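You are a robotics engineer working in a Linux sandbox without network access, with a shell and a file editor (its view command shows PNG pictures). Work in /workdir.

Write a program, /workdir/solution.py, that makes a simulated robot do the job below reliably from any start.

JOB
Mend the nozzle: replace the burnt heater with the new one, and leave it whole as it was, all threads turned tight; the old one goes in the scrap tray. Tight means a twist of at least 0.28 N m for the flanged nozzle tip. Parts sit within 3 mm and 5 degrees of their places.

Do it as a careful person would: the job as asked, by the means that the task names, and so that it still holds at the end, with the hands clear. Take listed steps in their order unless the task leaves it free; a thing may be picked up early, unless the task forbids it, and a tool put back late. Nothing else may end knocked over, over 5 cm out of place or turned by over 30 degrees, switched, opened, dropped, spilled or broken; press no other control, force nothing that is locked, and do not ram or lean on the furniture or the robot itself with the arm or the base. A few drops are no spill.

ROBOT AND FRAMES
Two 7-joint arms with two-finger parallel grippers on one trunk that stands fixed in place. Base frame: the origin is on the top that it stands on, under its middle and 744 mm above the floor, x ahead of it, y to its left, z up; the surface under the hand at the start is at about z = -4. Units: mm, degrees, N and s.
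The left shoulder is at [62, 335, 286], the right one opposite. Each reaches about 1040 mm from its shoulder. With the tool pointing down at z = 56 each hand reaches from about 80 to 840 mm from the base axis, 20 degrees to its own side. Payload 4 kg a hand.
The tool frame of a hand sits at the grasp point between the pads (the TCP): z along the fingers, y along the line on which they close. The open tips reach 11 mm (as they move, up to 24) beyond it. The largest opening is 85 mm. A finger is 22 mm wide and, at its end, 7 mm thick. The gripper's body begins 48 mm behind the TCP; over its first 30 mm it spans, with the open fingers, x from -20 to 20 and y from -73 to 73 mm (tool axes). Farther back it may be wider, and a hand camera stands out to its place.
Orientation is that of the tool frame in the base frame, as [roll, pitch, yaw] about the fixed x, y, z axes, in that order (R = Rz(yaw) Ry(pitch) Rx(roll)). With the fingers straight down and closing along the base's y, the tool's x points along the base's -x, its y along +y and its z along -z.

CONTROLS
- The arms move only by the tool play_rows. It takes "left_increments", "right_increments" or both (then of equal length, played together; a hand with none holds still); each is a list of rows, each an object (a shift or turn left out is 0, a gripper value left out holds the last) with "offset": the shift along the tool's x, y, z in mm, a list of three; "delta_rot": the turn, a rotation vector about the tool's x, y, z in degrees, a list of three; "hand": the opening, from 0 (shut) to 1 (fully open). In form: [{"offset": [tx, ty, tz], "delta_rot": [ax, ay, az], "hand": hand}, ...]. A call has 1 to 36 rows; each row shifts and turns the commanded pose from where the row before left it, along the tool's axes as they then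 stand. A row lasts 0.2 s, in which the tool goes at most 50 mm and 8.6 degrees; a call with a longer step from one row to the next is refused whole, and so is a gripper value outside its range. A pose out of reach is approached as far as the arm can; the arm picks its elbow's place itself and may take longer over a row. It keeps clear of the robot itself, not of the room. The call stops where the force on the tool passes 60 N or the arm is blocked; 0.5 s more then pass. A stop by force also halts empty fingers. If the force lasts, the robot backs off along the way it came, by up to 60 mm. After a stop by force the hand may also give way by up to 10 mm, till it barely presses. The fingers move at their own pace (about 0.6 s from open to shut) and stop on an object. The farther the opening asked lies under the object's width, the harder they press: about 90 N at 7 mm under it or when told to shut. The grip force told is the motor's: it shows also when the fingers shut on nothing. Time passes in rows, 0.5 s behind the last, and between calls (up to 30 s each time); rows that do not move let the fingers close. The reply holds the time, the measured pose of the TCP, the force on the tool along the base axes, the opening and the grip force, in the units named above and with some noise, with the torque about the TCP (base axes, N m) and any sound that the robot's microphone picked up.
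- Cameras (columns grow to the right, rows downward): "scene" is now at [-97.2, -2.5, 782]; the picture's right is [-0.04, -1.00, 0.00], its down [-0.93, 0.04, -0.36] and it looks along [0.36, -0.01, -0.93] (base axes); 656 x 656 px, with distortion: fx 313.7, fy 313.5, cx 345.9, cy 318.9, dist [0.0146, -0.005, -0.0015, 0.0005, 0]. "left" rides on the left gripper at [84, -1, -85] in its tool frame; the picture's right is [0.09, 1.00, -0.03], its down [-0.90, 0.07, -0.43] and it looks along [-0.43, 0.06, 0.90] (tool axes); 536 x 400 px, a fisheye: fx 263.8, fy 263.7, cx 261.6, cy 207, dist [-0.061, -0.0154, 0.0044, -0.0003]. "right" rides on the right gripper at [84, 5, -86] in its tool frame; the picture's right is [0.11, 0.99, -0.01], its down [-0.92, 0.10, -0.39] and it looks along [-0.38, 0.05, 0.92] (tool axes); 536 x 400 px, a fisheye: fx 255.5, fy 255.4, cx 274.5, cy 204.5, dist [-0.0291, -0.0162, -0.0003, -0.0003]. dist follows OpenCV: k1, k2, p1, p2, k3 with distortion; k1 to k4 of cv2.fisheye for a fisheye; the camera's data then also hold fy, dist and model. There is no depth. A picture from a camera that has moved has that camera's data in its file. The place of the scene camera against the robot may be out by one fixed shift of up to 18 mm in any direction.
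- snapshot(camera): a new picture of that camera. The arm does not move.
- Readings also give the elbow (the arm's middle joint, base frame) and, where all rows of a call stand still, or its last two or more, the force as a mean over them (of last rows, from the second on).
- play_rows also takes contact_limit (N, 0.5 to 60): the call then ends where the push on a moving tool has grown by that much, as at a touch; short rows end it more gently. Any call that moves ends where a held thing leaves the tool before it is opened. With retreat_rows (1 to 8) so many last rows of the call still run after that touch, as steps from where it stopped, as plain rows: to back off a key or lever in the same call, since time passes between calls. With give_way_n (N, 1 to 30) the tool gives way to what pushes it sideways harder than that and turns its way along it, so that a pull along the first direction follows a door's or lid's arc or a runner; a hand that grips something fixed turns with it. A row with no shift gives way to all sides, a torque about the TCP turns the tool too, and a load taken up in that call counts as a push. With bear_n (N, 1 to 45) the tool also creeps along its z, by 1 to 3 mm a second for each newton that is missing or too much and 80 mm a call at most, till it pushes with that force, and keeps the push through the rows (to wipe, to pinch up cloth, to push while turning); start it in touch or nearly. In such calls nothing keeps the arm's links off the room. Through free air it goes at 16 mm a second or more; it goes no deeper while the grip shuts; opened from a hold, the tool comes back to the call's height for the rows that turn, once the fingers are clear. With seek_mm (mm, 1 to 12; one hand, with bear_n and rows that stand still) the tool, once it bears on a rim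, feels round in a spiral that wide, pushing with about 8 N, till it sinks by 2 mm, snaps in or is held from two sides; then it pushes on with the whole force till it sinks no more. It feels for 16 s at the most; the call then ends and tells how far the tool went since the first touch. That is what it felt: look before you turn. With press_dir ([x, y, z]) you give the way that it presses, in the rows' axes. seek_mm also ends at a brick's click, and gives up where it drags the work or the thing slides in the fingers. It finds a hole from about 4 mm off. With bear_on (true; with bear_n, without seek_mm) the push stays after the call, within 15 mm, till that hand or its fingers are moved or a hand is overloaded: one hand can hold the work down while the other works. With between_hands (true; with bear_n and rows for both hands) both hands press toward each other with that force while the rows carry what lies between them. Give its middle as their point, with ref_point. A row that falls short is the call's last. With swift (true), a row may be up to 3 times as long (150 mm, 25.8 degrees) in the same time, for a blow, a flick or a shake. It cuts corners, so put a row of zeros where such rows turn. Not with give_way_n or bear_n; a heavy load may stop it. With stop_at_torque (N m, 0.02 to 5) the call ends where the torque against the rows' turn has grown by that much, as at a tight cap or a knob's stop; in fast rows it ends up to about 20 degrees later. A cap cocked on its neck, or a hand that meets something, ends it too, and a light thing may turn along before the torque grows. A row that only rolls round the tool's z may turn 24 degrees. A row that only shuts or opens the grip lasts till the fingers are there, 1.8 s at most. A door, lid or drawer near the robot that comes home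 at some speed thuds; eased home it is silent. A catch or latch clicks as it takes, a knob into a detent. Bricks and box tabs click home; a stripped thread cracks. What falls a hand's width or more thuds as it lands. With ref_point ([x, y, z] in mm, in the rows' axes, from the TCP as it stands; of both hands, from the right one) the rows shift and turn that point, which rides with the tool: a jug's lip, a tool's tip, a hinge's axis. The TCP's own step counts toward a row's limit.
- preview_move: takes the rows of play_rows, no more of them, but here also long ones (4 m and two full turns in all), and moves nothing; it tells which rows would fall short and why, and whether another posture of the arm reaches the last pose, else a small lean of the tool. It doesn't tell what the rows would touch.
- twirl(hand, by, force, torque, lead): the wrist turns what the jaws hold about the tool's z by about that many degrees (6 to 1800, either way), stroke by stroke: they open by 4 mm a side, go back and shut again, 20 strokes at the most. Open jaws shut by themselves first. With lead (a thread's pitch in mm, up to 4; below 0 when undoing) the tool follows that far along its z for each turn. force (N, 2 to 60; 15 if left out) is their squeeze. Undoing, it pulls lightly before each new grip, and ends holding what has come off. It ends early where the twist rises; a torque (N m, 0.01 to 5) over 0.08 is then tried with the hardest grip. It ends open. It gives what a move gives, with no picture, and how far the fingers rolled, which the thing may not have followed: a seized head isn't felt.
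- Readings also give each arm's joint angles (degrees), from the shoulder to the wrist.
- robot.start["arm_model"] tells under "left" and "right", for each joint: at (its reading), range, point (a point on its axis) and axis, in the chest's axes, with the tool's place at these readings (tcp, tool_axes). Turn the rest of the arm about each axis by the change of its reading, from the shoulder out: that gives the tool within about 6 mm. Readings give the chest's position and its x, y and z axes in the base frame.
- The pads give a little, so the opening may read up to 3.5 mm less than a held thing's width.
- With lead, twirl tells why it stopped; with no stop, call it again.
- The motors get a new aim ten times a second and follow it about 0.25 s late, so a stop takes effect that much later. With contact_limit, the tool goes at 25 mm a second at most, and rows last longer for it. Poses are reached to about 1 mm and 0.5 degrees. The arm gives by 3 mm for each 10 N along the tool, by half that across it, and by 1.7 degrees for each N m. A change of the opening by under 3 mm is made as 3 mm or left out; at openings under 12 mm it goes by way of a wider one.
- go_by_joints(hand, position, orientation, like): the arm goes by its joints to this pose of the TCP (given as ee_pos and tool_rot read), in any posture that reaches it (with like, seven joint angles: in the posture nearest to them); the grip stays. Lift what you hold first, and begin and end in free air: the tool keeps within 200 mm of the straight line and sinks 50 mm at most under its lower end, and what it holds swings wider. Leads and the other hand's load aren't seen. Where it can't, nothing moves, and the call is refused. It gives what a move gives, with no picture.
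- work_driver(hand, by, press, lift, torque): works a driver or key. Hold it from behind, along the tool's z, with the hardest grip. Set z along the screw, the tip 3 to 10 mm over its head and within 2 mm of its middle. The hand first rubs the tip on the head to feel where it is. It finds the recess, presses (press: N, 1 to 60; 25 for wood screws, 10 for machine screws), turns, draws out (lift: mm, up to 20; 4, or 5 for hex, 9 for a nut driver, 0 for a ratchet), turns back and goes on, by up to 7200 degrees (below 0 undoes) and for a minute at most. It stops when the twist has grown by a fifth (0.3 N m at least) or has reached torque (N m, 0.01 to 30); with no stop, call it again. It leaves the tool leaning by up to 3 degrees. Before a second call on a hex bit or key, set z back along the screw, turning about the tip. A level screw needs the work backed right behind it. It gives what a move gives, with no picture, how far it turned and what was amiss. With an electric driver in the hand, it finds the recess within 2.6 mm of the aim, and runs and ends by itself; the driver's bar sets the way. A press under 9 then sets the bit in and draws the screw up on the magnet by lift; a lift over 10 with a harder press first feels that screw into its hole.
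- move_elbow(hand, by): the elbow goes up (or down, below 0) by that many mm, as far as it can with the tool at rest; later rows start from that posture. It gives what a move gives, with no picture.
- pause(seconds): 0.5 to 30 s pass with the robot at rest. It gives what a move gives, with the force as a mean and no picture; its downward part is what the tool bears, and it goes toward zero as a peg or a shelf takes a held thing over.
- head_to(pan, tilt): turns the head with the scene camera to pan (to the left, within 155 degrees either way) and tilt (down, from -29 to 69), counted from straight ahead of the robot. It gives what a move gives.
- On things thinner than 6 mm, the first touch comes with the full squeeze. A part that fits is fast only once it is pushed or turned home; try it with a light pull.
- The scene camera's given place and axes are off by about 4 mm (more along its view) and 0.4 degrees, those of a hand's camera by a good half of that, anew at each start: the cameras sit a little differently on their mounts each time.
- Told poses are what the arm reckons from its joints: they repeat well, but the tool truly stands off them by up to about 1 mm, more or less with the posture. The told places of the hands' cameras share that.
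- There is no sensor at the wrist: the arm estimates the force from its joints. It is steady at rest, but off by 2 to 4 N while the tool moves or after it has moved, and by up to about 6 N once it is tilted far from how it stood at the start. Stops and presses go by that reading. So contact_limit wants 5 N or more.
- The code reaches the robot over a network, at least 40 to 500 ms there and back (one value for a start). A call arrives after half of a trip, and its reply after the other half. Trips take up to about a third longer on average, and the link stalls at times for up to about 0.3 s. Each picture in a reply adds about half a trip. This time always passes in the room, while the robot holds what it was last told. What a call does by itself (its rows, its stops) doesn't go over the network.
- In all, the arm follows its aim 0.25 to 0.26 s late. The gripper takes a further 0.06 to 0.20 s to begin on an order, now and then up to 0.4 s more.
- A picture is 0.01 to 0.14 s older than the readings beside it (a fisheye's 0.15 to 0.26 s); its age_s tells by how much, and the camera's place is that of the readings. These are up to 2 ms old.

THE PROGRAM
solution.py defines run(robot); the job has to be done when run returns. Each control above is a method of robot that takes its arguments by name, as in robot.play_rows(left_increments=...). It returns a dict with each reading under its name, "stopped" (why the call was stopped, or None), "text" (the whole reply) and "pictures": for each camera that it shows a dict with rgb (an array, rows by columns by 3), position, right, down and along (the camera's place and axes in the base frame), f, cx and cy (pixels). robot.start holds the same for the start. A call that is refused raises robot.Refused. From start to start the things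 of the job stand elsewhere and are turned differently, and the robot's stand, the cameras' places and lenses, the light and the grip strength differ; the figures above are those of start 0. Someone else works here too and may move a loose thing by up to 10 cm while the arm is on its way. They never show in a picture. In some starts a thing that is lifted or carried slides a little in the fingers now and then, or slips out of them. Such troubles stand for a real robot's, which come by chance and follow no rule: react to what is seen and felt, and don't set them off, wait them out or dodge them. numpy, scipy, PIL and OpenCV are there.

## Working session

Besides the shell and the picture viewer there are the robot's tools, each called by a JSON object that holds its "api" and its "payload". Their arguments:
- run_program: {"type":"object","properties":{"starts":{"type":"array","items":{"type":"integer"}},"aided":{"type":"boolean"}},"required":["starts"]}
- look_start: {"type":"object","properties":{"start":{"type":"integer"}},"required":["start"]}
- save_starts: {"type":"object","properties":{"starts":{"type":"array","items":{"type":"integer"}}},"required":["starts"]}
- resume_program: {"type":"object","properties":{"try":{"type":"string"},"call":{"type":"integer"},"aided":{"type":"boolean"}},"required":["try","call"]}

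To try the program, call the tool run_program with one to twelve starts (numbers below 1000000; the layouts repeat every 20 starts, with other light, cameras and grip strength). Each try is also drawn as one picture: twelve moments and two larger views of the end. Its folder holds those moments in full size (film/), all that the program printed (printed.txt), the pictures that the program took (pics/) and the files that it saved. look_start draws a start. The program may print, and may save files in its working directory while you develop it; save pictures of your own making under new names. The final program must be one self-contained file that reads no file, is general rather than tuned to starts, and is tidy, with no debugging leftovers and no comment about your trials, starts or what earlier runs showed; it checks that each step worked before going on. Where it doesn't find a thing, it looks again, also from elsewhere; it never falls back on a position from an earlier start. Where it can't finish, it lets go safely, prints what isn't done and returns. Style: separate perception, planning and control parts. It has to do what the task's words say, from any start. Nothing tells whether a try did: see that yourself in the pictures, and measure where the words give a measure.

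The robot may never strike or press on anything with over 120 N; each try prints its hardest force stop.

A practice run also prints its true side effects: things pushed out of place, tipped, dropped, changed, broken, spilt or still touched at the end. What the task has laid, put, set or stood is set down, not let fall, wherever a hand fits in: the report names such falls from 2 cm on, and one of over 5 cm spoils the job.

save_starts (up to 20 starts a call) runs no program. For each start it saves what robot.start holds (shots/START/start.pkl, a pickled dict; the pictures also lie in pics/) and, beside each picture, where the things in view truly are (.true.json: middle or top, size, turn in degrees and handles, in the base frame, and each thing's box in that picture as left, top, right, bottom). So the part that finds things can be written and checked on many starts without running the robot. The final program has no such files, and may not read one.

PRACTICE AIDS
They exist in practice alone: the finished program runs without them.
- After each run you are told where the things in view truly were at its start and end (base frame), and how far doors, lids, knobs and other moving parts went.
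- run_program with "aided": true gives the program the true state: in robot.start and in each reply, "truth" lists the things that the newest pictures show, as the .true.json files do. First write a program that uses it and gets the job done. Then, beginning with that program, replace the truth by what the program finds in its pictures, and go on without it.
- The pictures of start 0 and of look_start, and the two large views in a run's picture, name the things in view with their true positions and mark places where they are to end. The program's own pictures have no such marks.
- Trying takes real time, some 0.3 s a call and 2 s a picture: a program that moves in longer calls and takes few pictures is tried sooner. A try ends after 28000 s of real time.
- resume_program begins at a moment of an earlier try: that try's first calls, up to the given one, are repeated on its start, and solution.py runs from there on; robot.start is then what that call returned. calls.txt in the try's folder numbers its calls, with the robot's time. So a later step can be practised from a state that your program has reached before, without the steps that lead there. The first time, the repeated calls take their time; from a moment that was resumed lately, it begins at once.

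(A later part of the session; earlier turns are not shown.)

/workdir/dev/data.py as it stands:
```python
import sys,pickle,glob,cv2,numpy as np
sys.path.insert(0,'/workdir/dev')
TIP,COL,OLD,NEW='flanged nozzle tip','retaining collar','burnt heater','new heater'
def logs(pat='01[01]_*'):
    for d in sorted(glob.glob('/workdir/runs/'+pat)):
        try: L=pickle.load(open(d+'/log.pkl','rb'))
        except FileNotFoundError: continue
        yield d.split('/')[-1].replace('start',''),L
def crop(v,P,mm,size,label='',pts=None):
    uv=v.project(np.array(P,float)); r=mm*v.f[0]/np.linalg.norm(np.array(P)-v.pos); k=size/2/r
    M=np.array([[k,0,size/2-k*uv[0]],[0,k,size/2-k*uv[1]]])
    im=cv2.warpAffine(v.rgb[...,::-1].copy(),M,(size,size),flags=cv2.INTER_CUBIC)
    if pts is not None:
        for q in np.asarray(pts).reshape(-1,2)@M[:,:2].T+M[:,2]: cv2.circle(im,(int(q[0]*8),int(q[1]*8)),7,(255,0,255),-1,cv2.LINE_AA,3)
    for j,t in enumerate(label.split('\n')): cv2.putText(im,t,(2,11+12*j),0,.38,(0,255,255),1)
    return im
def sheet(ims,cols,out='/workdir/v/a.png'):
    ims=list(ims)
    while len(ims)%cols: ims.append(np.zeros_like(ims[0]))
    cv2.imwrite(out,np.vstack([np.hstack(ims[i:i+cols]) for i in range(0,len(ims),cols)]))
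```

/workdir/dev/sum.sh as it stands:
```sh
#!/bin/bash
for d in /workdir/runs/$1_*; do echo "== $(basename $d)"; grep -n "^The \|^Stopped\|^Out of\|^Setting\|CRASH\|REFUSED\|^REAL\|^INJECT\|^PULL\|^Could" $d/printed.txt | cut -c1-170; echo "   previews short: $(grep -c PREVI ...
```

```bash
cd /workdir; sed -n 1,330p src/h_*
```

```text
# ======================================================================================
# Control
# ======================================================================================

class Setback(Exception):
    """A step went wrong, but may be tried again."""


class Dropped(Setback):
    """The held part left the fingers."""


class Failure(Exception):
    """The job cannot be finished."""


class Hand:
    """Moves one hand and takes its pictures."""

    def __init__(self, robot, side):
        model = robot.start["arm_model"][side]
        self.robot, self.side = robot, side
        self.arm = Arm(at_height(model["point"][0], 0) + robot.start["chest position"])
        self.sense = model["axis"][0][2]
        self.camera_error = np.zeros(6)
        self.note(robot.start)

    def read(self, name):
        return self.readings[f"{self.side}_{name}"]

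    def note(self, reply):
        self.readings = reply
        self.width, self.twist = self.read("gripper_width"), self.read("ft_torque")[2]
        self.axes = Rotation.from_euler("xyz", self.read("tool_rot"), degrees=True).as_matrix()
        tilt = np.degrees(np.arctan2(-self.axes[2, 0], -self.axes[2, 2]))
        self.pose = self.arm.unwound(Pose(np.array(self.read("ee_pos"), float), azimuth(self.axes[:, 1]) + 90, tilt),
                                     self.sense * self.read("joint angles")[6])

    def play(self, rows, **limit):
        """Play rows; True if the given limit of force or torque ended them."""
        for first in range(0, len(rows), 36):
            self.note(self.robot.play_rows(**{f"{self.side}_increments": rows[first:first + 36]}, **limit))
            stopped = self.readings["stopped"]
            if stopped and "left the tool" in stopped:
                raise Dropped("it slipped out of the fingers")
            if stopped and not limit:
                raise Setback(stopped)
            if stopped:
                return True
        return False

    def rows(self, corners, shift, angle):
        rows, place, axes = [], self.pose.place, self.axes
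        for start, goal in zip([self.pose, *corners], corners):
            for pose in between(start, goal, shift, angle):
                rows.append({"offset": ((pose.place - place) @ axes).tolist(),
                             "delta_rot": Rotation.from_matrix(axes.T @ pose.axes).as_rotvec(degrees=True).tolist()})
                place, axes = pose.place, pose.axes
        return rows

    def can_follow(self, corners):
        rows = [row for row in self.rows(corners, 300, 45) if np.abs([*row.values()]).max() > 1e-6]
        try:
            return "fall short" not in self.robot.preview_move(**{f"{self.side}_increments": rows[:36] or [{}]})["text"]
        except self.robot.Refused:
            return False

    def follow(self, corners, step=32):
        self.play(self.rows(corners, step, 7))
        goal = corners[-1]
        if np.linalg.norm(self.pose.place - goal.place) > 6 or np.abs(self.axes - goal.axes).max() > 0.08:
            raise Setback("the arm fell short of its goal")

    def go(self, pose, step=8):
        """Go straight to a pose nearby."""
        self.follow([pose._replace(yaw=self.pose.yaw + wrap(pose.yaw - self.pose.yaw))], step)

    def feel(self, height, limit=7, step=2.5):
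        """Go straight up or down to a height; True if something was met on the way."""
        count = int(abs(height - self.pose.place[2]) / step) + 1
        offset = (height - self.pose.place[2]) / count * self.axes[2]
        return self.play([{"offset": offset.tolist()}] * count, contact_limit=limit)

    def rise(self, height):
        """Go straight up, as far as the arm can; True if something held the hand back."""
        return self.feel(self.pose.place[2] + max(height, 0), limit=25, step=5)

    def line_up(self, pose):
        """Come down onto a pose from just above it, correcting sideways at each step."""
        for height in (4, 2, 0):
            self.go(pose.raised(height))
            if span(self.pose.place - pose.place) < 0.4 and np.abs(self.axes - pose.axes).max() < 0.008:
                break

    def seek(self):
        """Bear down and feel round for the hole."""
        self.play([{}] * 4, bear_n=12, seek_mm=5, press_dir=(-self.axes[2]).tolist())

    def roll(self, angle, sink=0.0, step=15, **limit):
        """Turn clockwise as seen from above."""
        count = int(np.ceil(max(abs(angle) / step, 1)))
        return self.play([{"offset": [0, 0, sink / count], "delta_rot": [0, 0, angle / count]}] * count, **limit)

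    def set_fingers(self, width):
        self.play([{"hand": float(np.clip(width / 85, 0, 1))}])

    def steady_twist(self):
        self.play([{}] * 2)
        return self.twist

    def swing_to(self, pose):
        """Go by the joints to a pose high in free air, ending with the elbow up; False if the arm cannot."""
        arm = self.arm
        elbow = arm.elbow(pose)
        upper, fore = (np.degrees(np.arctan2(link @ heading(arm.bearing(pose)), link[2])) for link in
                       (elbow - arm.shoulder, arm.wrist(pose) - elbow))
        joints = [self.sense * arm.bearing(pose), upper, 0, fore - upper, 0, 180 - fore,
                  self.sense * arm.wrist_angles(pose)[2]]
        orientation = Rotation.from_matrix(pose.axes).as_euler("xyz", degrees=True)
        try:
            self.note(self.robot.go_by_joints(hand=self.side, position=pose.place.tolist(),
                                              orientation=orientation.tolist(), like=list(map(float, joints))))
        except self.robot.Refused:
            return False
        return True

    def look(self):
        self.play([{}])
        picture = self.robot.snapshot(camera=self.side)["pictures"][self.side]
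        return View(picture, self.pose, self.width).corrected(self.camera_error)


class Job:
    """The steps of the repair, each checked before the next begins."""

    HIGH = 410
    PITCH = 1.65
    TIGHT_TWIST, AMPLE_TWIST = 0.38, 0.85

    def __init__(self, robot):
        self.robot = robot
        self.hand, self.idle = Hand(robot, "left"), Hand(robot, "right")
        self.scene = None
        self.holding = None

    def steps(self):
        return [("find the nozzle, the tray and the new heater", self.survey),
                ("take off the tip and the collar", self.take_apart),
                ("put the burnt heater in the scrap tray", self.scrap_old_heater),
                ("fit the new heater, the collar and the tip", self.put_together),
                ("turn the tip tight", self.tighten),
                ("check the finished work", self.inspect)]

    # ---- getting about ---------------------------------------------------------------

    def planner(self, part=None):
        return Planner(self.hand.arm, self.scene, part)

    def straighten_arm(self):
        """Rise clear of everything and put the arm back into its plain posture."""
        hand = self.hand
        hand.rise(self.HIGH - 60 - hand.pose.place[2])
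        bearing = hand.arm.bearing(hand.pose)
        hand.swing_to(Pose(at_height(hand.arm.shoulder + 420 * heading(bearing), self.HIGH), bearing, 0))

    def choose(self, options, corners_of):
        """The first of the options whose way the arm can follow."""
        for afresh in (False, True):
            if afresh:
                self.straighten_arm()
            for option in options[:4] + options[4:40:4]:
                if self.hand.can_follow(corners_of(option)):
                    return option
        raise Setback("the arm cannot reach there")

    def look_from(self, planner, poses):
        hand = self.hand
        pose = self.choose(poses, lambda pose: planner.route(hand.pose, pose, 85))
        hand.follow(planner.route(hand.pose, pose, 85), step=40)
        if hand.width < 80:
            hand.set_fingers(85)
        view = hand.look()
        self.scene.map.carve(view)
        return view

    def look_over(self, middle, radius, height, count):
        planner = self.planner()
        return [self.look_from(planner, poses) for poses in planner.overviews(middle, radius, height, count)]

    def look_at(self, spot, count=3):
        planner, views = self.planner(), []
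        for _ in range(count):
            views.append(self.look_from(planner, planner.viewpoints(spot, self.hand.pose, views)))
        return views

    # ---- finding things --------------------------------------------------------------

    def park(self, hand):
        """Take a hand out of the way, high up at its own side."""
        place = at_height(hand.arm.shoulder * [1, 1.8, 0] + [170, 0, 0], 470)
        if not any(hand.swing_to(Pose(place, yaw, 0)) for yaw in (180, 90, -90, 0)):
            hand.go(hand.pose._replace(place=place), step=30)

    def find_nozzle(self):
        """Look down from one place after another until the station is found."""
        hand, shoulder = self.hand, self.hand.arm.shoulder
        far = [View(self.robot.start["pictures"]["scene"])]
        for each in (self.idle, hand):
            each.rise(440 - each.pose.place[2])
        far.append(self.idle.look())
        near = [hand.look()]
        self.park(self.idle)
        for x, y, roll in ((300, -90, -110), (330, 130, 60), (560, 200, -70), (150, -140, 0), (420, 480, 0)):
            place = np.array([x, y, self.HIGH], float)
            hand.swing_to(Pose(place, azimuth(place - shoulder) + roll, 0))
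            near.append(hand.look())
            station = find_station(far + near, near) if len(near) > 2 else None
            if station:
                return station, far[1:] + near
        raise Failure("the nozzle was not found")

    def choose_hand(self, station):
        def strain(hand):
            return sum(hand.arm.strain(Pose(place, azimuth(place - hand.arm.shoulder), 0), lift=90)
                       for place in (station.tip.place, station.rested_tip.place))
        if strain(self.hand) > strain(self.idle) + 40:
            self.hand, self.idle = self.idle, self.hand
            self.park(self.idle)
            bearing = azimuth(station.place - self.hand.arm.shoulder)
            self.hand.swing_to(Pose(at_height(self.hand.arm.shoulder + 420 * heading(bearing), self.HIGH), bearing, 0))

    def touch_rest(self):
        """The table's height, from a light touch on the bolted rest."""
        hand, planner, rest = self.hand, self.planner(), self.scene.station.rest
        place = rest.place + (15.5 + finger_length(20)) * UP
        poses = ranked((planner.cost(pose.raised(3), 20, 20), pose.raised(14))
                       for pose in (Pose(place, rest.facing + yaw, 0) for yaw in range(0, 360, 30)))
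        hand.set_fingers(20)
        pose = self.choose(poses, lambda pose: planner.route(hand.pose, pose, 20))
        hand.follow(planner.route(hand.pose, pose, 20))
        touched = hand.feel(place[2] - 12, limit=6, step=1)
        table = hand.pose.place[2] - finger_length(hand.width) - 15.5
        hand.go(pose.raised(40), step=20)
        return table if touched and abs(table - rest.place[2]) < 10 else None

    def measure_station(self):
        """Fit the station closely, and with it the error in the mounting of the hand's camera."""
        scene, station = self.scene, self.scene.station
        views = self.look_at(0.75 * station.collar.place + 0.25 * station.rested_tip.place, 5)
        scene.station, error = station.fitted(views, (9, 6, 4, 3, 2, 2))
        table = self.touch_rest()
        if table is not None:
            felt = scene.station.changed(np.array([0, 0, table - scene.station.table, 0, 0]))
            scene.station, error = felt.fitted(views, (8, 5, 3, 2, 2), height_spread=0.05)
        self.hand.camera_error = error
        views = [view.corrected(error) for view in views]
        scene.collar.body, scene.old.body = scene.station.collar, scene.station.heater
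        score, scene.tip.body = scene.confirm(scene.tip, scene.station.tip, views)
        if score < Scene.POSSIBLE:
            raise Failure("the nozzle could not be measured")

    def survey(self):
        station, views = self.find_nozzle()
        self.choose_hand(station)
        scene = self.scene = Scene(station, [self.hand.arm.shoulder, self.idle.arm.shoulder])
        for view in views:
            scene.map.carve(view)
        views = self.look_over(station.place, 200, self.HIGH, 8) + self.look_over(station.place, -60, self.HIGH, 3)
        scene.tray = find_tray(views, station.table)
        self.measure_station()
        views = [view.corrected(self.hand.camera_error) for view in views]
        scene.tray = find_tray(views, scene.station.table)
        if scene.tray is None:
            self.locate_tray()
        if not self.follow_up(scene.new, scene.search(scene.new, views, station.place, 430)):
            self.locate(scene.new, station.place)

    def locate_tray(self):
        scene = self.scene
        middle = (scene.tray or scene.station).place
        for radius, height, count in ((30, 250, 2), (150, self.HIGH, 4), (330, self.HIGH, 6)):
            tray = find_tray(self.look_over(middle, radius, height, count), scene.station.table)
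            if tray:
                scene.tray = tray
                return
        raise Failure("the scrap tray was not found")

    def examine(self, part, guess):
        """Look closely at a guess from several sides; True if the part is there or near it."""
        for _ in range(3):
            spot = guess.place
            guess = part.body = self.scene.identify(part, guess, self.look_at(spot))
            if guess is None or np.linalg.norm(guess.place - spot) < 45:
                break
        return part.body is not None

    def follow_up(self, part, sightings):
        return any(self.examine(part, body) for score, body in sightings[:2] if score > Scene.POSSIBLE)

    def locate(self, part, last_seen):
        """Find a part: first where it is thought to be, then in ever wider rings."""
        if part.body is not None and self.examine(part, part.body):
            return
        for ring, height, count, radius in ((40, 270, 3, 220), (190, self.HIGH, 6, 430), (330, self.HIGH, 8, 600)):
            views = self.look_over(last_seen, ring, height, count)
            if self.follow_up(part, self.scene.search(part, views, last_seen, radius)):
                return
        raise Failure(f"the {part.name} was not found")

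    # ---- moving parts ----------------------------------------------------------------

    def reach_for(self, part, pose, opening):
        """Bring the open fingers round a part, after a last look that it is still there."""
        hand, others = self.hand, self.scene.bodies(part)
        above = pose.raised(50)
        hand.follow(self.planner().route(hand.pose, above, hand.width))
        view = hand.look()
        by = fit_edges([view], lambda by: [part.body.moved(by)], [2, 2, 0.3], others, (3, 2, 2))
        support, count = edge_support([view], part.body.moved(by), others)
        if count > 40 and (support < 0.33 or span(by) > 3.5):
            raise Setback("it is no longer where it was")
        hand.set_fingers(opening)
        hand.line_up(above.raised(-8))
        if hand.feel(pose.place[2], limit=9, step=4) and hand.pose.place[2] > pose.place[2] + 3:
            raise Setback("the fingers met something on the way down")

    def close_on(self, part, width, opening, slack=2.0, squeeze=8):
        """Grip a part, and check by its width that it lies between the pads as planned."""
```

```bash
cd /workdir; sed -n 331,620p src/h_*; cat dev/tail.py; cat dev/inject.py
```

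```text
        hand = self.hand
        hand.set_fingers(width - squeeze)
        self.holding = part, opening
        if not -3.5 < hand.width - width < slack:
            self.let_go()
            raise Setback("the fingers did not close on it as planned")

    def let_go(self):
        if self.holding:
            (_, opening), self.holding = self.holding, None
            self.hand.set_fingers(opening)

    def unscrew(self):
        """Undo the tip stroke by stroke until a light pull lifts it; ends holding it."""
        hand, tip, station = self.hand, self.scene.tip, self.scene.station
        pose, length, width = self.grip_tip()
        for _ in range(2400 // length):
            rise = self.PITCH * length / 360
            hand.roll(-length, -rise)
            before = hand.pose.place[2]
            hand.play([{"offset": [0, 0, -1.5]}] * 2)
            if hand.pose.place[2] - before > 1.5:
                return pose.holding(tip.body)._replace(axes=np.diag([1.0, -1, -1]))
            hand.play([{"offset": [0, 0, 3]}])
            self.let_go()
            hand.roll(length, step=20)
            pose, tip.body = pose.raised(rise), tip.body.moved(rise * UP)
            hand.go(pose)
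            self.close_on(tip, width, width + 17, slack=3)
        self.let_go()
        raise Setback("it did not come loose")

    def grip_tip(self):
        """Take the tip on the barrel by two flats; gives the grip, the stroke that fits there, and the width."""
        hand, tip, planner = self.hand, self.scene.tip, self.planner(self.scene.tip)
        tip.body = tip.body._replace(place=at_height(self.scene.station.place, tip.body.place[2]),
                                     axes=attitude(tip.body.facing))
        pose, length = self.choose(planner.strokes(tip.body), lambda way: planner.route(hand.pose, way[0], 50))
        width = 26.8 * tip.body.scale
        self.reach_for(tip, pose, width + 17)
        self.close_on(tip, width, width + 17)
        return pose, length, width

    def lower(self, pose, depth):
        """Lower a held part onto or into its place; True if it went all the way."""
        hand = self.hand
        hand.line_up(pose.raised(depth + 6))
        touched = hand.feel(pose.place[2] - 8)
        if depth and hand.pose.place[2] > pose.place[2] + 3:
            hand.seek()
            if hand.pose.place[2] > pose.place[2] + 3:
                hand.feel(pose.place[2] - 4)
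        elif not touched:
            hand.feel(pose.place[2] - 16)
        return hand.pose.place[2] < pose.place[2] + (7 if depth else 10)

    def carry_out(self, part, move):
        """Pick a part up and set it down as planned."""
        hand, scene, grasp, planner = self.hand, self.scene, move.grasp, self.planner(part)
        goal = move.release.carrying(grasp.pose.holding(part.body))
        if part is scene.tip and span(part.body.place - scene.station.place) < 10:
            held = self.unscrew()
        else:
            self.reach_for(part, grasp.pose, grasp.opening)
            self.close_on(part, grasp.width, grasp.opening, slack=2.5 if grasp.exact else 6)
            held = hand.pose.holding(part.body)
            held.place[1] = grasp.pose.to_own(part.body.place)[1]
        first_seen = find_in_hand(held, hand.look(), [0])
        clear = max(planner.solid(part.body.place) - part.body.bottom, 0) + 12
        if hand.rise(clear):
            raise Setback("it is caught on something")

        def release_pose():
            pose = move.release
            if goal.lean < 10:
                pose = pose._replace(tilt=pose.tilt - pose.lean_of(pose.carrying(held)))
            return pose._replace(place=goal.place - pose.axes @ held.place)

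        depth = max(planner.solid(goal.place) - goal.bottom, 0) if move.perch is not None else 0
        for _ in range(3):
            hand.follow(planner.route(hand.pose, release_pose().raised(depth + 18), hand.width, held))
            seen = find_in_hand(first_seen, hand.look(), [0, 3, 6, 10])
            swing = Rotation.from_matrix(seen.axes @ first_seen.axes.T).as_rotvec(degrees=True)
            if np.linalg.norm(seen.place - first_seen.place) > 1.5 or abs(swing[1]) > 2.5:
                held, first_seen = held.moved(seen.place - first_seen.place, swing), seen
            if self.lower(release_pose(), depth):
                part.body = hand.pose.carrying(held)._replace(place=goal.place)
                self.let_go()
                hand.rise(45)
                return
        raise Setback("it did not go into its place")

    def put_aside(self):
        """Set down whatever is still in the fingers on a free spot."""
        hand, (part, _) = self.hand, self.holding
        planner = self.planner(part)
        poses = [Pose(spot + 75 * UP, azimuth(spot - hand.arm.shoulder) + roll, hand.pose.tilt)
                 for spot, _ in planner.free_spots()[:3] for roll in range(-120, 121, 60)]
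        load = Body(HEATER, 20 * UP, np.eye(3), 1.2)
        try:
            if not hand.rise(60):
                pose = ranked((planner.cost(pose.raised(-45)), pose) for pose in poses)[0]
                hand.follow(planner.route(hand.pose, pose, hand.width, load))
            hand.feel(self.scene.station.table + 10)
        except Setback as setback:
            print(f"Setting the {part.name} aside: {setback}.")
        part.body = None
        self.let_go()

    def move_on(self, part, detour, **goal):
        """Carry out the best move toward a goal that the arm can follow."""
        hand, planner = self.hand, self.planner(part)

        def way(move):
            there = planner.route(hand.pose, move.grasp.pose, move.grasp.opening)
            return there + planner.route(there[-1], move.release, move.grasp.width, move.grasp.pose.holding(part.body))
        self.carry_out(part, self.choose(planner.moves(detour=detour, **goal), way))

    def bring(self, part, arrived, **goal):
        """Move a part until it is seen to have arrived. One that fell into its place is set down there anew."""
        hand, last_seen, moves, fell_at = self.hand, (part.body or self.scene.station).place, 0, -np.inf
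        for count in range(14):
            try:
                self.locate(part, last_seen)
                last_seen = part.body.place
                if goal.get("to_tray"):
                    self.locate_tray()
                if arrived(part.body) and count > fell_at + 3:
                    return
                self.move_on(part, 40 * moves, **goal)
                last_seen, moves, fell_at = part.body.place, moves + 1, -np.inf
            except Setback as setback:
                print(f"The {part.name}: {setback}; trying again.")
                if self.holding and isinstance(setback, Dropped):
                    part.body, self.holding, moves, fell_at = None, None, 0, count
                elif self.holding:
                    self.put_aside()
                if part.body is None:
                    last_seen = hand.pose.place
                hand.rise(50)
        raise Failure(f"the {part.name} could not be brought to its place")

    def seat(self, part, perch):
        self.bring(part, lambda body: sits_on(body, perch), perch=perch)

    # ---- the repair ------------------------------------------------------------------

    def take_apart(self):
        scene = self.scene
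        self.seat(scene.tip, scene.station.rested_tip)
        self.bring(scene.collar, lambda body: body.bottom < scene.station.table + 2.5 and body.lean < 5
                   and scene.margin_in_tray(body.place) < 0)

    def scrap_old_heater(self):
        scene = self.scene
        self.bring(scene.old, lambda body: scene.margin_in_tray(body.place) > 18
                   and body.bottom < scene.station.table + 10, to_tray=True)

    def put_together(self):
        scene, station = self.scene, self.scene.station
        self.seat(scene.new, station.heater)
        self.seat(scene.collar, station.collar)
        self.seat(scene.tip, station.loose_tip)

    def pull_tight(self, idle):
        """Turn on in small steps with the hardest grip until the twist is ample or the pads begin to slide.

        Ends open, and gives the twist that the tip bore.
        """
        hand = self.hand
        hand.set_fingers(hand.width - 12)
        flats = hand.width
        for _ in range(14):
            hand.roll(1.2)
            if hand.twist - idle > self.AMPLE_TWIST or hand.width > flats + 0.9:
                break
        loaded = (hand.twist + hand.steady_twist()) / 2
        self.let_go()
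        return loaded - hand.steady_twist()

    def screw_in(self):
        """Turn the tip in stroke by stroke with a light grip until it binds, then pull it tight."""
        hand, tip, seat = self.hand, self.scene.tip, self.scene.station.tip
        pose, length, width = self.grip_tip()
        lowest = pose.place[2] - (tip.body.place[2] - seat.place[2]) - 1.5
        for _ in range(2000 // length):
            begin = pose._replace(yaw=pose.yaw + length + wrap(hand.pose.yaw - pose.yaw, 60))
            self.let_go()
            hand.roll(wrap(hand.pose.yaw - begin.yaw), step=20)
            hand.go(begin)
            idle = hand.steady_twist()
            self.close_on(tip, width, width + 17, squeeze=4.5)
            hand.roll(4, 0.7)
            binds = (hand.twist - idle > 0.25
                     or hand.roll(length - 4, self.PITCH * length / 360, step=5, stop_at_torque=0.25))
            if binds and self.pull_tight(idle) > self.TIGHT_TWIST:
                tip.body = seat._replace(axes=attitude(hand.pose.yaw))
                return
            sunk = self.PITCH * ((begin.yaw - hand.pose.yaw) % 360) / 360
            pose = pose.raised(max(-sunk, lowest - pose.place[2]))
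        raise Setback("it did not come tight")

    def tighten(self):
        hand, tip, station = self.hand, self.scene.tip, self.scene.station
        for _ in range(4):
            try:
                self.screw_in()
                hand.rise(50)
                return
            except Setback as setback:
                print(f"The {tip.name}: {setback}; trying again.")
                self.let_go()
                hand.rise(50)
                self.seat(tip, station.loose_tip)
        raise Failure("the tip could not be turned tight")

    def faults(self):
        """The names of the nozzle's parts that are not seen in their places."""
        scene, station = self.scene, self.scene.station
        views = self.look_at(station.collar.place, 4)
        wrong = []
        for part, seat in ((scene.tip, station.tip), (scene.collar, station.collar), (scene.new, station.heater)):
            score, body = scene.confirm(part, part.body, views)
            askew = part is scene.new and abs(wrap(body.facing - seat.facing)) > 4.5
            if score < Scene.POSSIBLE or askew or np.linalg.norm(body.place - seat.place) > 2.8:
                wrong.append(part.name)
        return wrong

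    def inspect(self):
        wrong = self.faults()
        if wrong:
            print(f"Out of place: {', '.join(wrong)}; fitting the parts again.")
            self.take_apart()
            self.put_together()
            self.tighten()
            wrong = self.faults()
        self.scrap_old_heater()
        if wrong:
            raise Failure(f"out of place: {', '.join(wrong)}")

    def withdraw(self):
        """Leave nothing in the fingers, and lift the hand clear of the work."""
        if self.holding:
            self.put_aside()
        self.hand.rise(300 - self.hand.pose.place[2])


def sits_on(body, perch):
    """Whether a part is on a perch; a heater must also face its way, and the tip may be screwed part way in."""
    offset = body.place - perch.place
    if body.solids is TIP:
        return span(offset) < 4 and -6 < offset[2] < 3 and body.lean < 9
    askew = body.solids is HEATER and abs(wrap(body.facing - perch.facing)) > 2.5
    return span(offset) < 2.5 and abs(offset[2]) < 2.5 and body.lean < 4 and not askew


def attempt(name, step):
    """Carry out a step, and begin it again after a setback."""
    for _ in range(2):
        try:
            return step()
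        except Setback as setback:
            print(f"Could not {name}: {setback}; trying again.")
    return step()


def run(robot):
    job = Job(robot)
    steps = job.steps()
    try:
        while steps:
            attempt(*steps[0])
            steps.pop(0)
        print("The nozzle is mended.")
    except Exception as reason:
        print(f"Stopped: {reason}. Not done: {'; '.join(name for name, _ in steps)}.")
    try:
        job.withdraw()
    except (Setback, robot.Refused) as reason:
        print(f"The hand could not be lifted clear: {reason}.")


# ---------------------------------------------------------------- development harness
import pickle as _pk, time as _tm, traceback as _tb
np.set_printoptions(precision=1, suppress=True, linewidth=200)
_LOG=[]; _J=[]; _TRUTH={}
def _b(b): return 'None' if b is None else '%s lean %.0f dir %.0f face %.1f'%(b.place,b.lean,b.direction,b.facing)
def _p(p): return '%s y%.0f t%.0f'%(p.place,p.yaw,p.tilt)
def _t(part):
    t=_TRUTH.get({'nozzle tip':'flanged nozzle tip'}.get(part.name,part.name)); return '' if not t else 'TRUE %s face %.0f tilt %s'%(t['centre'],wrap(t['yaw']-90),t['tilt'])
class _Proxy:
    def __init__(s,r): s.r=r; s.start=r.start; s.Refused=r.Refused; s.n=0
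    def __getattr__(s,name):
        def call(**kw):
            s.n+=1
            try: r=getattr(s.r,name)(**kw)
            except s.r.Refused as e: print('  REFUSED',name,e); raise
            if name=='snapshot':
                h=[x for x in (_J[0].hand,_J[0].idle) if x.side==kw['camera']][0]; T={t['name']:t for t in r.get('truth',[])}; _TRUTH.update(T)
                _LOG.append(dict(tag=str(s.n),pic=r['pictures'][h.side],truth=T,p=h.pose.place,R=h.axes,w=h.width,cam=h.side,err=h.camera_error)); print('  #%d pic %d'%(s.n,len(_LOG)-1))
            elif name=='preview_move':
                if 'every' not in r['text']: print('  PREVIEW',r['text'][:150])
            else:
                d=kw.get('hand') or ('left' if 'left_increments' in kw else 'right'); rows=kw.get(d+'_increments',[])
                if rows!=[{}]:
                    ex=[x[:130] for x in r['text'].split('\n') if not x.startswith(('left_','right_','chest','head ','t:','left joints','right joints'))]
                    print('  #%d'%s.n,r['t'],len(rows),*[k[:7] for k in kw if 'incr' not in k],np.array(r[d+'_ee_pos']),np.array(r[d+'_tool_rot']),'F',np.array(r[d+'_ft_force']),'Tz',r[d+'_ft_torque'][2],'w',r[d+'_gripper_width'],'g',round(r[d+'_grip_force']),'q',np.round(r[d+'_joint angles']).astype(int),'el',round(r[d+'_elbow'][2]),*ex)
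            return r
        return call
def _wrap(owner,name,say):
    f=getattr(owner,name) if owner else globals()[name]
    def g(*a,**k):
        t=_tm.process_time(); r=f(*a,**k); print(name.upper(),say(r,*a,**k),'(%.1fs)'%(_tm.process_time()-t)); return r
    if owner: setattr(owner,name,g)
    else: globals()[name]=g
_wrap(Scene,'confirm',lambda r,s,part,*v:'%s %.2f %s %s'%(part.name,r[0],_b(r[1]),_t(part)))
_wrap(Scene,'search',lambda r,s,part,*a:'%s %s %s'%(part.name,['%.2f %s'%(x[0],_b(x[1])) for x in r[:3]],_t(part)))
_wrap(Station,'fitted',lambda r,*a,**k:'%s front %.1f s %.3f err %s'%(r[0].place,r[0].front,r[0].scale,r[1]))
_wrap(Planner,'moves',lambda r,*a,**k:['%.0f(%.0f) %s w%.0f o%.0f -> %s'%(m.cost,m.grasp.cost,_p(m.grasp.pose),m.grasp.width,m.grasp.opening,_p(m.release)) for m in r[:1]])
_wrap(Job,'touch_rest',lambda r,s:r)
_wrap(Job,'pull_tight',lambda r,s,idle:'%.2f idle %.2f'%(r,idle))
_wrap(Job,'lower',lambda r,s,pose,depth:'%s depth %.0f off %s'%(r,depth,s.hand.pose.place-pose.place))
_wrap(None,'find_in_hand',lambda r,held,*a:'%s moved %s swing %.1f'%(r.place,r.place-held.place,Rotation.from_matrix(r.axes@held.axes.T).as_rotvec(degrees=True)[1]))
_wrap(None,'find_tray',lambda r,*a:r and r.place)
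_att=attempt
def attempt(*a):
    try: return _att(*a)
    except (Failure,Setback): raise
    except Exception: print('CRASH',_tb.format_exc()); raise
_init=Job.__init__
def _i(s,r): _J.append(s); _init(s,r)
Job.__init__=_i
_run=run
def run(robot):
    t=_tm.time()
    try: _run(_Proxy(robot))
    except Exception: print('CRASH',_tb.format_exc())
    finally:
        _pk.dump(_LOG,open('log.pkl','wb'))
        if _J[0].scene: np.save('relief.npy',_J[0].scene.reliefs()[0].heights[::2,::2])
    print('REAL %.0f CPU %.0f'%(_tm.time()-t,_tm.process_time())+'\n'*3000)


import random as _rnd
_DROPS=[]
_co=Job.carry_out
def _carry(s,part,move):
    key=part.name+('+' if move.perch is not None and span(move.perch.place-s.scene.station.place)<5 else '')
    if key not in _DROPS: return _co(s,part,move)
    h=s.hand; orig=h.follow
    def follow(corners,step=32):
        if s.holding and len(corners)>2 and key in _DROPS:
            _DROPS.remove(key); rows=h.rows(corners,step,7); k=_rnd.randint(1,max(1,min(30,len(rows)-3)))
            rows=rows[:k+3]; rows[k-1]['hand']=min(1,(h.width+10)/85)
            try: h.play(rows)
            finally: print('INJECT drop',key,h.pose.place)
            raise Dropped('injected')
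        return orig(corners,step)
    h.follow=follow
    try: return _co(s,part,move)
    finally: del h.follow
Job.carry_out=_carry
_run2=run
def run(robot):
    _rnd.seed(str(robot.start['left_ee_pos']))
    _DROPS.extend(_rnd.choice([['new heater+','nozzle tip+'],['new heater+','nozzle tip','burnt heater'],['nozzle tip','new heater+'],['burnt heater','nozzle tip+']]))
    _run2(robot)
```

```bash
cd /workdir; cat dev/core.py; dev/sum.sh 018; ls runs/018_start14; ls runs/018_start14/pics | head -5; ls dev
```

```text
import glob
from data import logs,sheet,crop as _crop
for _f in sorted(glob.glob('/workdir/src/[a-z]_*.py')): exec(compile(open(_f).read(),_f,'exec'))
np.set_printoptions(precision=2,suppress=True,linewidth=200)
tTIP,tCOL,tOLD,tNEW='flanged nozzle tip','retaining collar','burnt heater','new heater'
def mkview(e):
    v=View(e['pic'],None if e['cam']=='scene' else Body((),np.array(e['p']),np.array(e['R']),1),e['w']); v.raw=e['pic']['rgb']; v.tag=e['tag']; v.cam=e['cam']; return v
def crop(v,P,mm,size,label='',bodies=(),others=()):
    class W: rgb=v.raw; f=v.focal; pos=v.eye; project=staticmethod(v.project)
    pts=[v.trace(b,[o for o in [*bodies,*others] if o is not b])[1] for b in bodies]
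    return _crop(W,P,mm,size,label,np.vstack(pts) if pts else None)
def true_station(L):
    T=L[0]['truth']; z0=T[tNEW]['foot_top_z'][0]
    s=(T[tCOL]['foot_top_z'][1]-z0+T[tTIP]['foot_top_z'][1]-z0+sum(T[tNEW]['size']))/(94.5+130.5+133.6)
    return at_height(T[tCOL]['centre'],z0),T[tOLD]['yaw']-90,s
def replay(name,upto=None):
    """scene + views from a run of the real program"""
    import re
    n,L=next(logs(name)); txt=open('/workdir/runs/%s/printed.txt'%name).read()
    m=re.findall(r'FITTED \[(.*?)\] front (\S+) s (\S+) err \[(.*?)\]',txt)[-1]
    st=Station(np.array(m[0].split(),float),float(m[1]),float(m[2])); err=L[-1]['err']
    sh=np.array([62,335,286.]); sc=Scene(st,[sh,sh*[1,-1,1]])
    class VV(dict):
        def __missing__(s,i): s[i]=mkview(L[i]).corrected(err); return s[i]
    V=VV()
    for i in range(24): sc.map.carve(V[i])
    sc.tray=find_tray([V[i] for i in range(4,15)],st.table)
    T={}
    for e in L[:15]: T.update(e['truth'])
    sc.new.body=Body(HEATER,np.array(T[tNEW]['centre'],float),attitude(T[tNEW]['yaw']-90),st.scale); sc.reliefs()
    return sc,Arm(sh),V,L
== 018_start13
158:INJECT drop nozzle tip [ 288.1 -243.3  133.2]
159:The nozzle tip: injected; trying again.
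323:INJECT drop burnt heater [201.2  48.9  99.2]
324:The burnt heater: injected; trying again.
399:INJECT drop new heater+ [ 130.9 -135.9  129.1]
400:The new heater: injected; trying again.
482:The new heater: the arm cannot reach there; trying again.
547:Stopped: the new heater was not found. Not done: fit the new heater, the collar and the tip; turn the tip tight; check the finished work.
549:REAL 913 CPU 171
   previews short: 43
== 018_start14
139:INJECT drop nozzle tip [ 269.  -216.5  111.7]
140:The nozzle tip: injected; trying again.
250:INJECT drop burnt heater [237.9  24.5 127.9]
251:The burnt heater: injected; trying again.
330:INJECT drop new heater+ [ 129.9 -169.8  308.1]
331:The new heater: injected; trying again.
389:The new heater: it slipped out of the fingers; trying again.
417:The new heater: it slipped out of the fingers; trying again.
571:PULL_TIGHT 0.05 idle -0.21 (0.0s)
609:PULL_TIGHT 0.01 idle -0.21 (0.0s)
634:PULL_TIGHT 0.04 idle -0.15 (0.0s)
673:PULL_TIGHT 0.01 idle -0.05 (0.0s)
697:PULL_TIGHT 0.01 idle -0.29 (0.0s)
736:PULL_TIGHT 0.00 idle -0.21 (0.0s)
771:PULL_TIGHT 1.09 idle -0.06 (0.0s)
798:The nozzle is mended.
800:REAL 1190 CPU 112
   previews short: 0
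== 018_start2
207:INJECT drop burnt heater [176.6 140.2  77.9]
208:The burnt heater: injected; trying again.
234:The burnt heater: it is no longer where it was; trying again.
371:INJECT drop nozzle tip+ [185.1 -19.5 144.2]
372:The nozzle tip: injected; trying again.
423:The nozzle tip: it is no longer where it was; trying again.
464:The nozzle tip: the arm fell short of its goal; trying again.
475:The nozzle tip: the arm fell short of its goal; trying again.
500:The nozzle tip: it slipped out of the fingers; trying again.
728:PULL_TIGHT 0.62 idle -0.17 (0.0s)
755:The nozzle is mended.
757:REAL 1225 CPU 159
   previews short: 23
== 018_start21
242:INJECT drop new heater+ [414.8 207.8 129. ]
243:The new heater: injected; trying again.
402:INJECT drop nozzle tip+ [349.5 104.5 135.5]
403:The nozzle tip: injected; trying again.
528:PULL_TIGHT 0.65 idle -0.09 (0.0s)
554:The nozzle is mended.
556:REAL 878 CPU 96
   previews short: 0
== 018_start25
144:INJECT drop nozzle tip [395.1 -38.2  70.2]
145:The nozzle tip: injected; trying again.
293:INJECT drop new heater+ [569.1  57.  136.1]
294:The new heater: injected; trying again.
387:The retaining collar: it slipped out of the fingers; trying again.
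523:PULL_TIGHT 0.04 idle 0.19 (0.0s)
555:PULL_TIGHT -0.07 idle 0.12 (0.0s)
580:PULL_TIGHT 0.01 idle -0.03 (0.0s)
605:PULL_TIGHT -0.01 idle 0.13 (0.0s)
630:PULL_TIGHT 0.01 idle 0.04 (0.0s)
655:PULL_TIGHT 0.15 idle 0.06 (0.0s)
669:PULL_TIGHT 0.55 idle 0.24 (0.0s)
696:The nozzle is mended.
698:REAL 999 CPU 80
   previews short: 0
== 018_start7
264:INJECT drop new heater+ [140.6 -87.1 139.1]
265:The new heater: injected; trying again.
316:The new heater: it is no longer where it was; trying again.
414:INJECT drop nozzle tip+ [259.1 -26.7 146.6]
415:The nozzle tip: injected; trying again.
493:PULL_TIGHT 0.04 idle -0.30 (0.0s)
539:PULL_TIGHT 0.04 idle -0.13 (0.0s)
564:PULL_TIGHT -0.05 idle -0.11 (0.0s)
593:PULL_TIGHT 0.68 idle -0.12 (0.0s)
620:The nozzle is mended.
622:REAL 887 CPU 95
   previews short: 0
calls.txt
film
film.png
log.pkl
pics
printed.txt
relief.npy
solution.py
000_left.json
000_left.png
000_right.json
000_right.png
000_scene.json
base.py
build.sh
c1.pkl
c2.pkl
c3.pkl
cam.py
cands.py
core.py
d1.py
data.py
dims.py
e1.py
e2.py
e3.py
e4.py
e5.py
e6.py
e7.py
held.py
inject.py
lib1.py
mont.py
rel.py
sub.py
sum.sh
t1.py
t10.py
t11.py
t12.py
t13.py
t14.py
t15.py
t16.py
t2.py
t3.py
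t4.py
t5.py
t6.py
t7.py
t8.py
t9.py
tail.py
```

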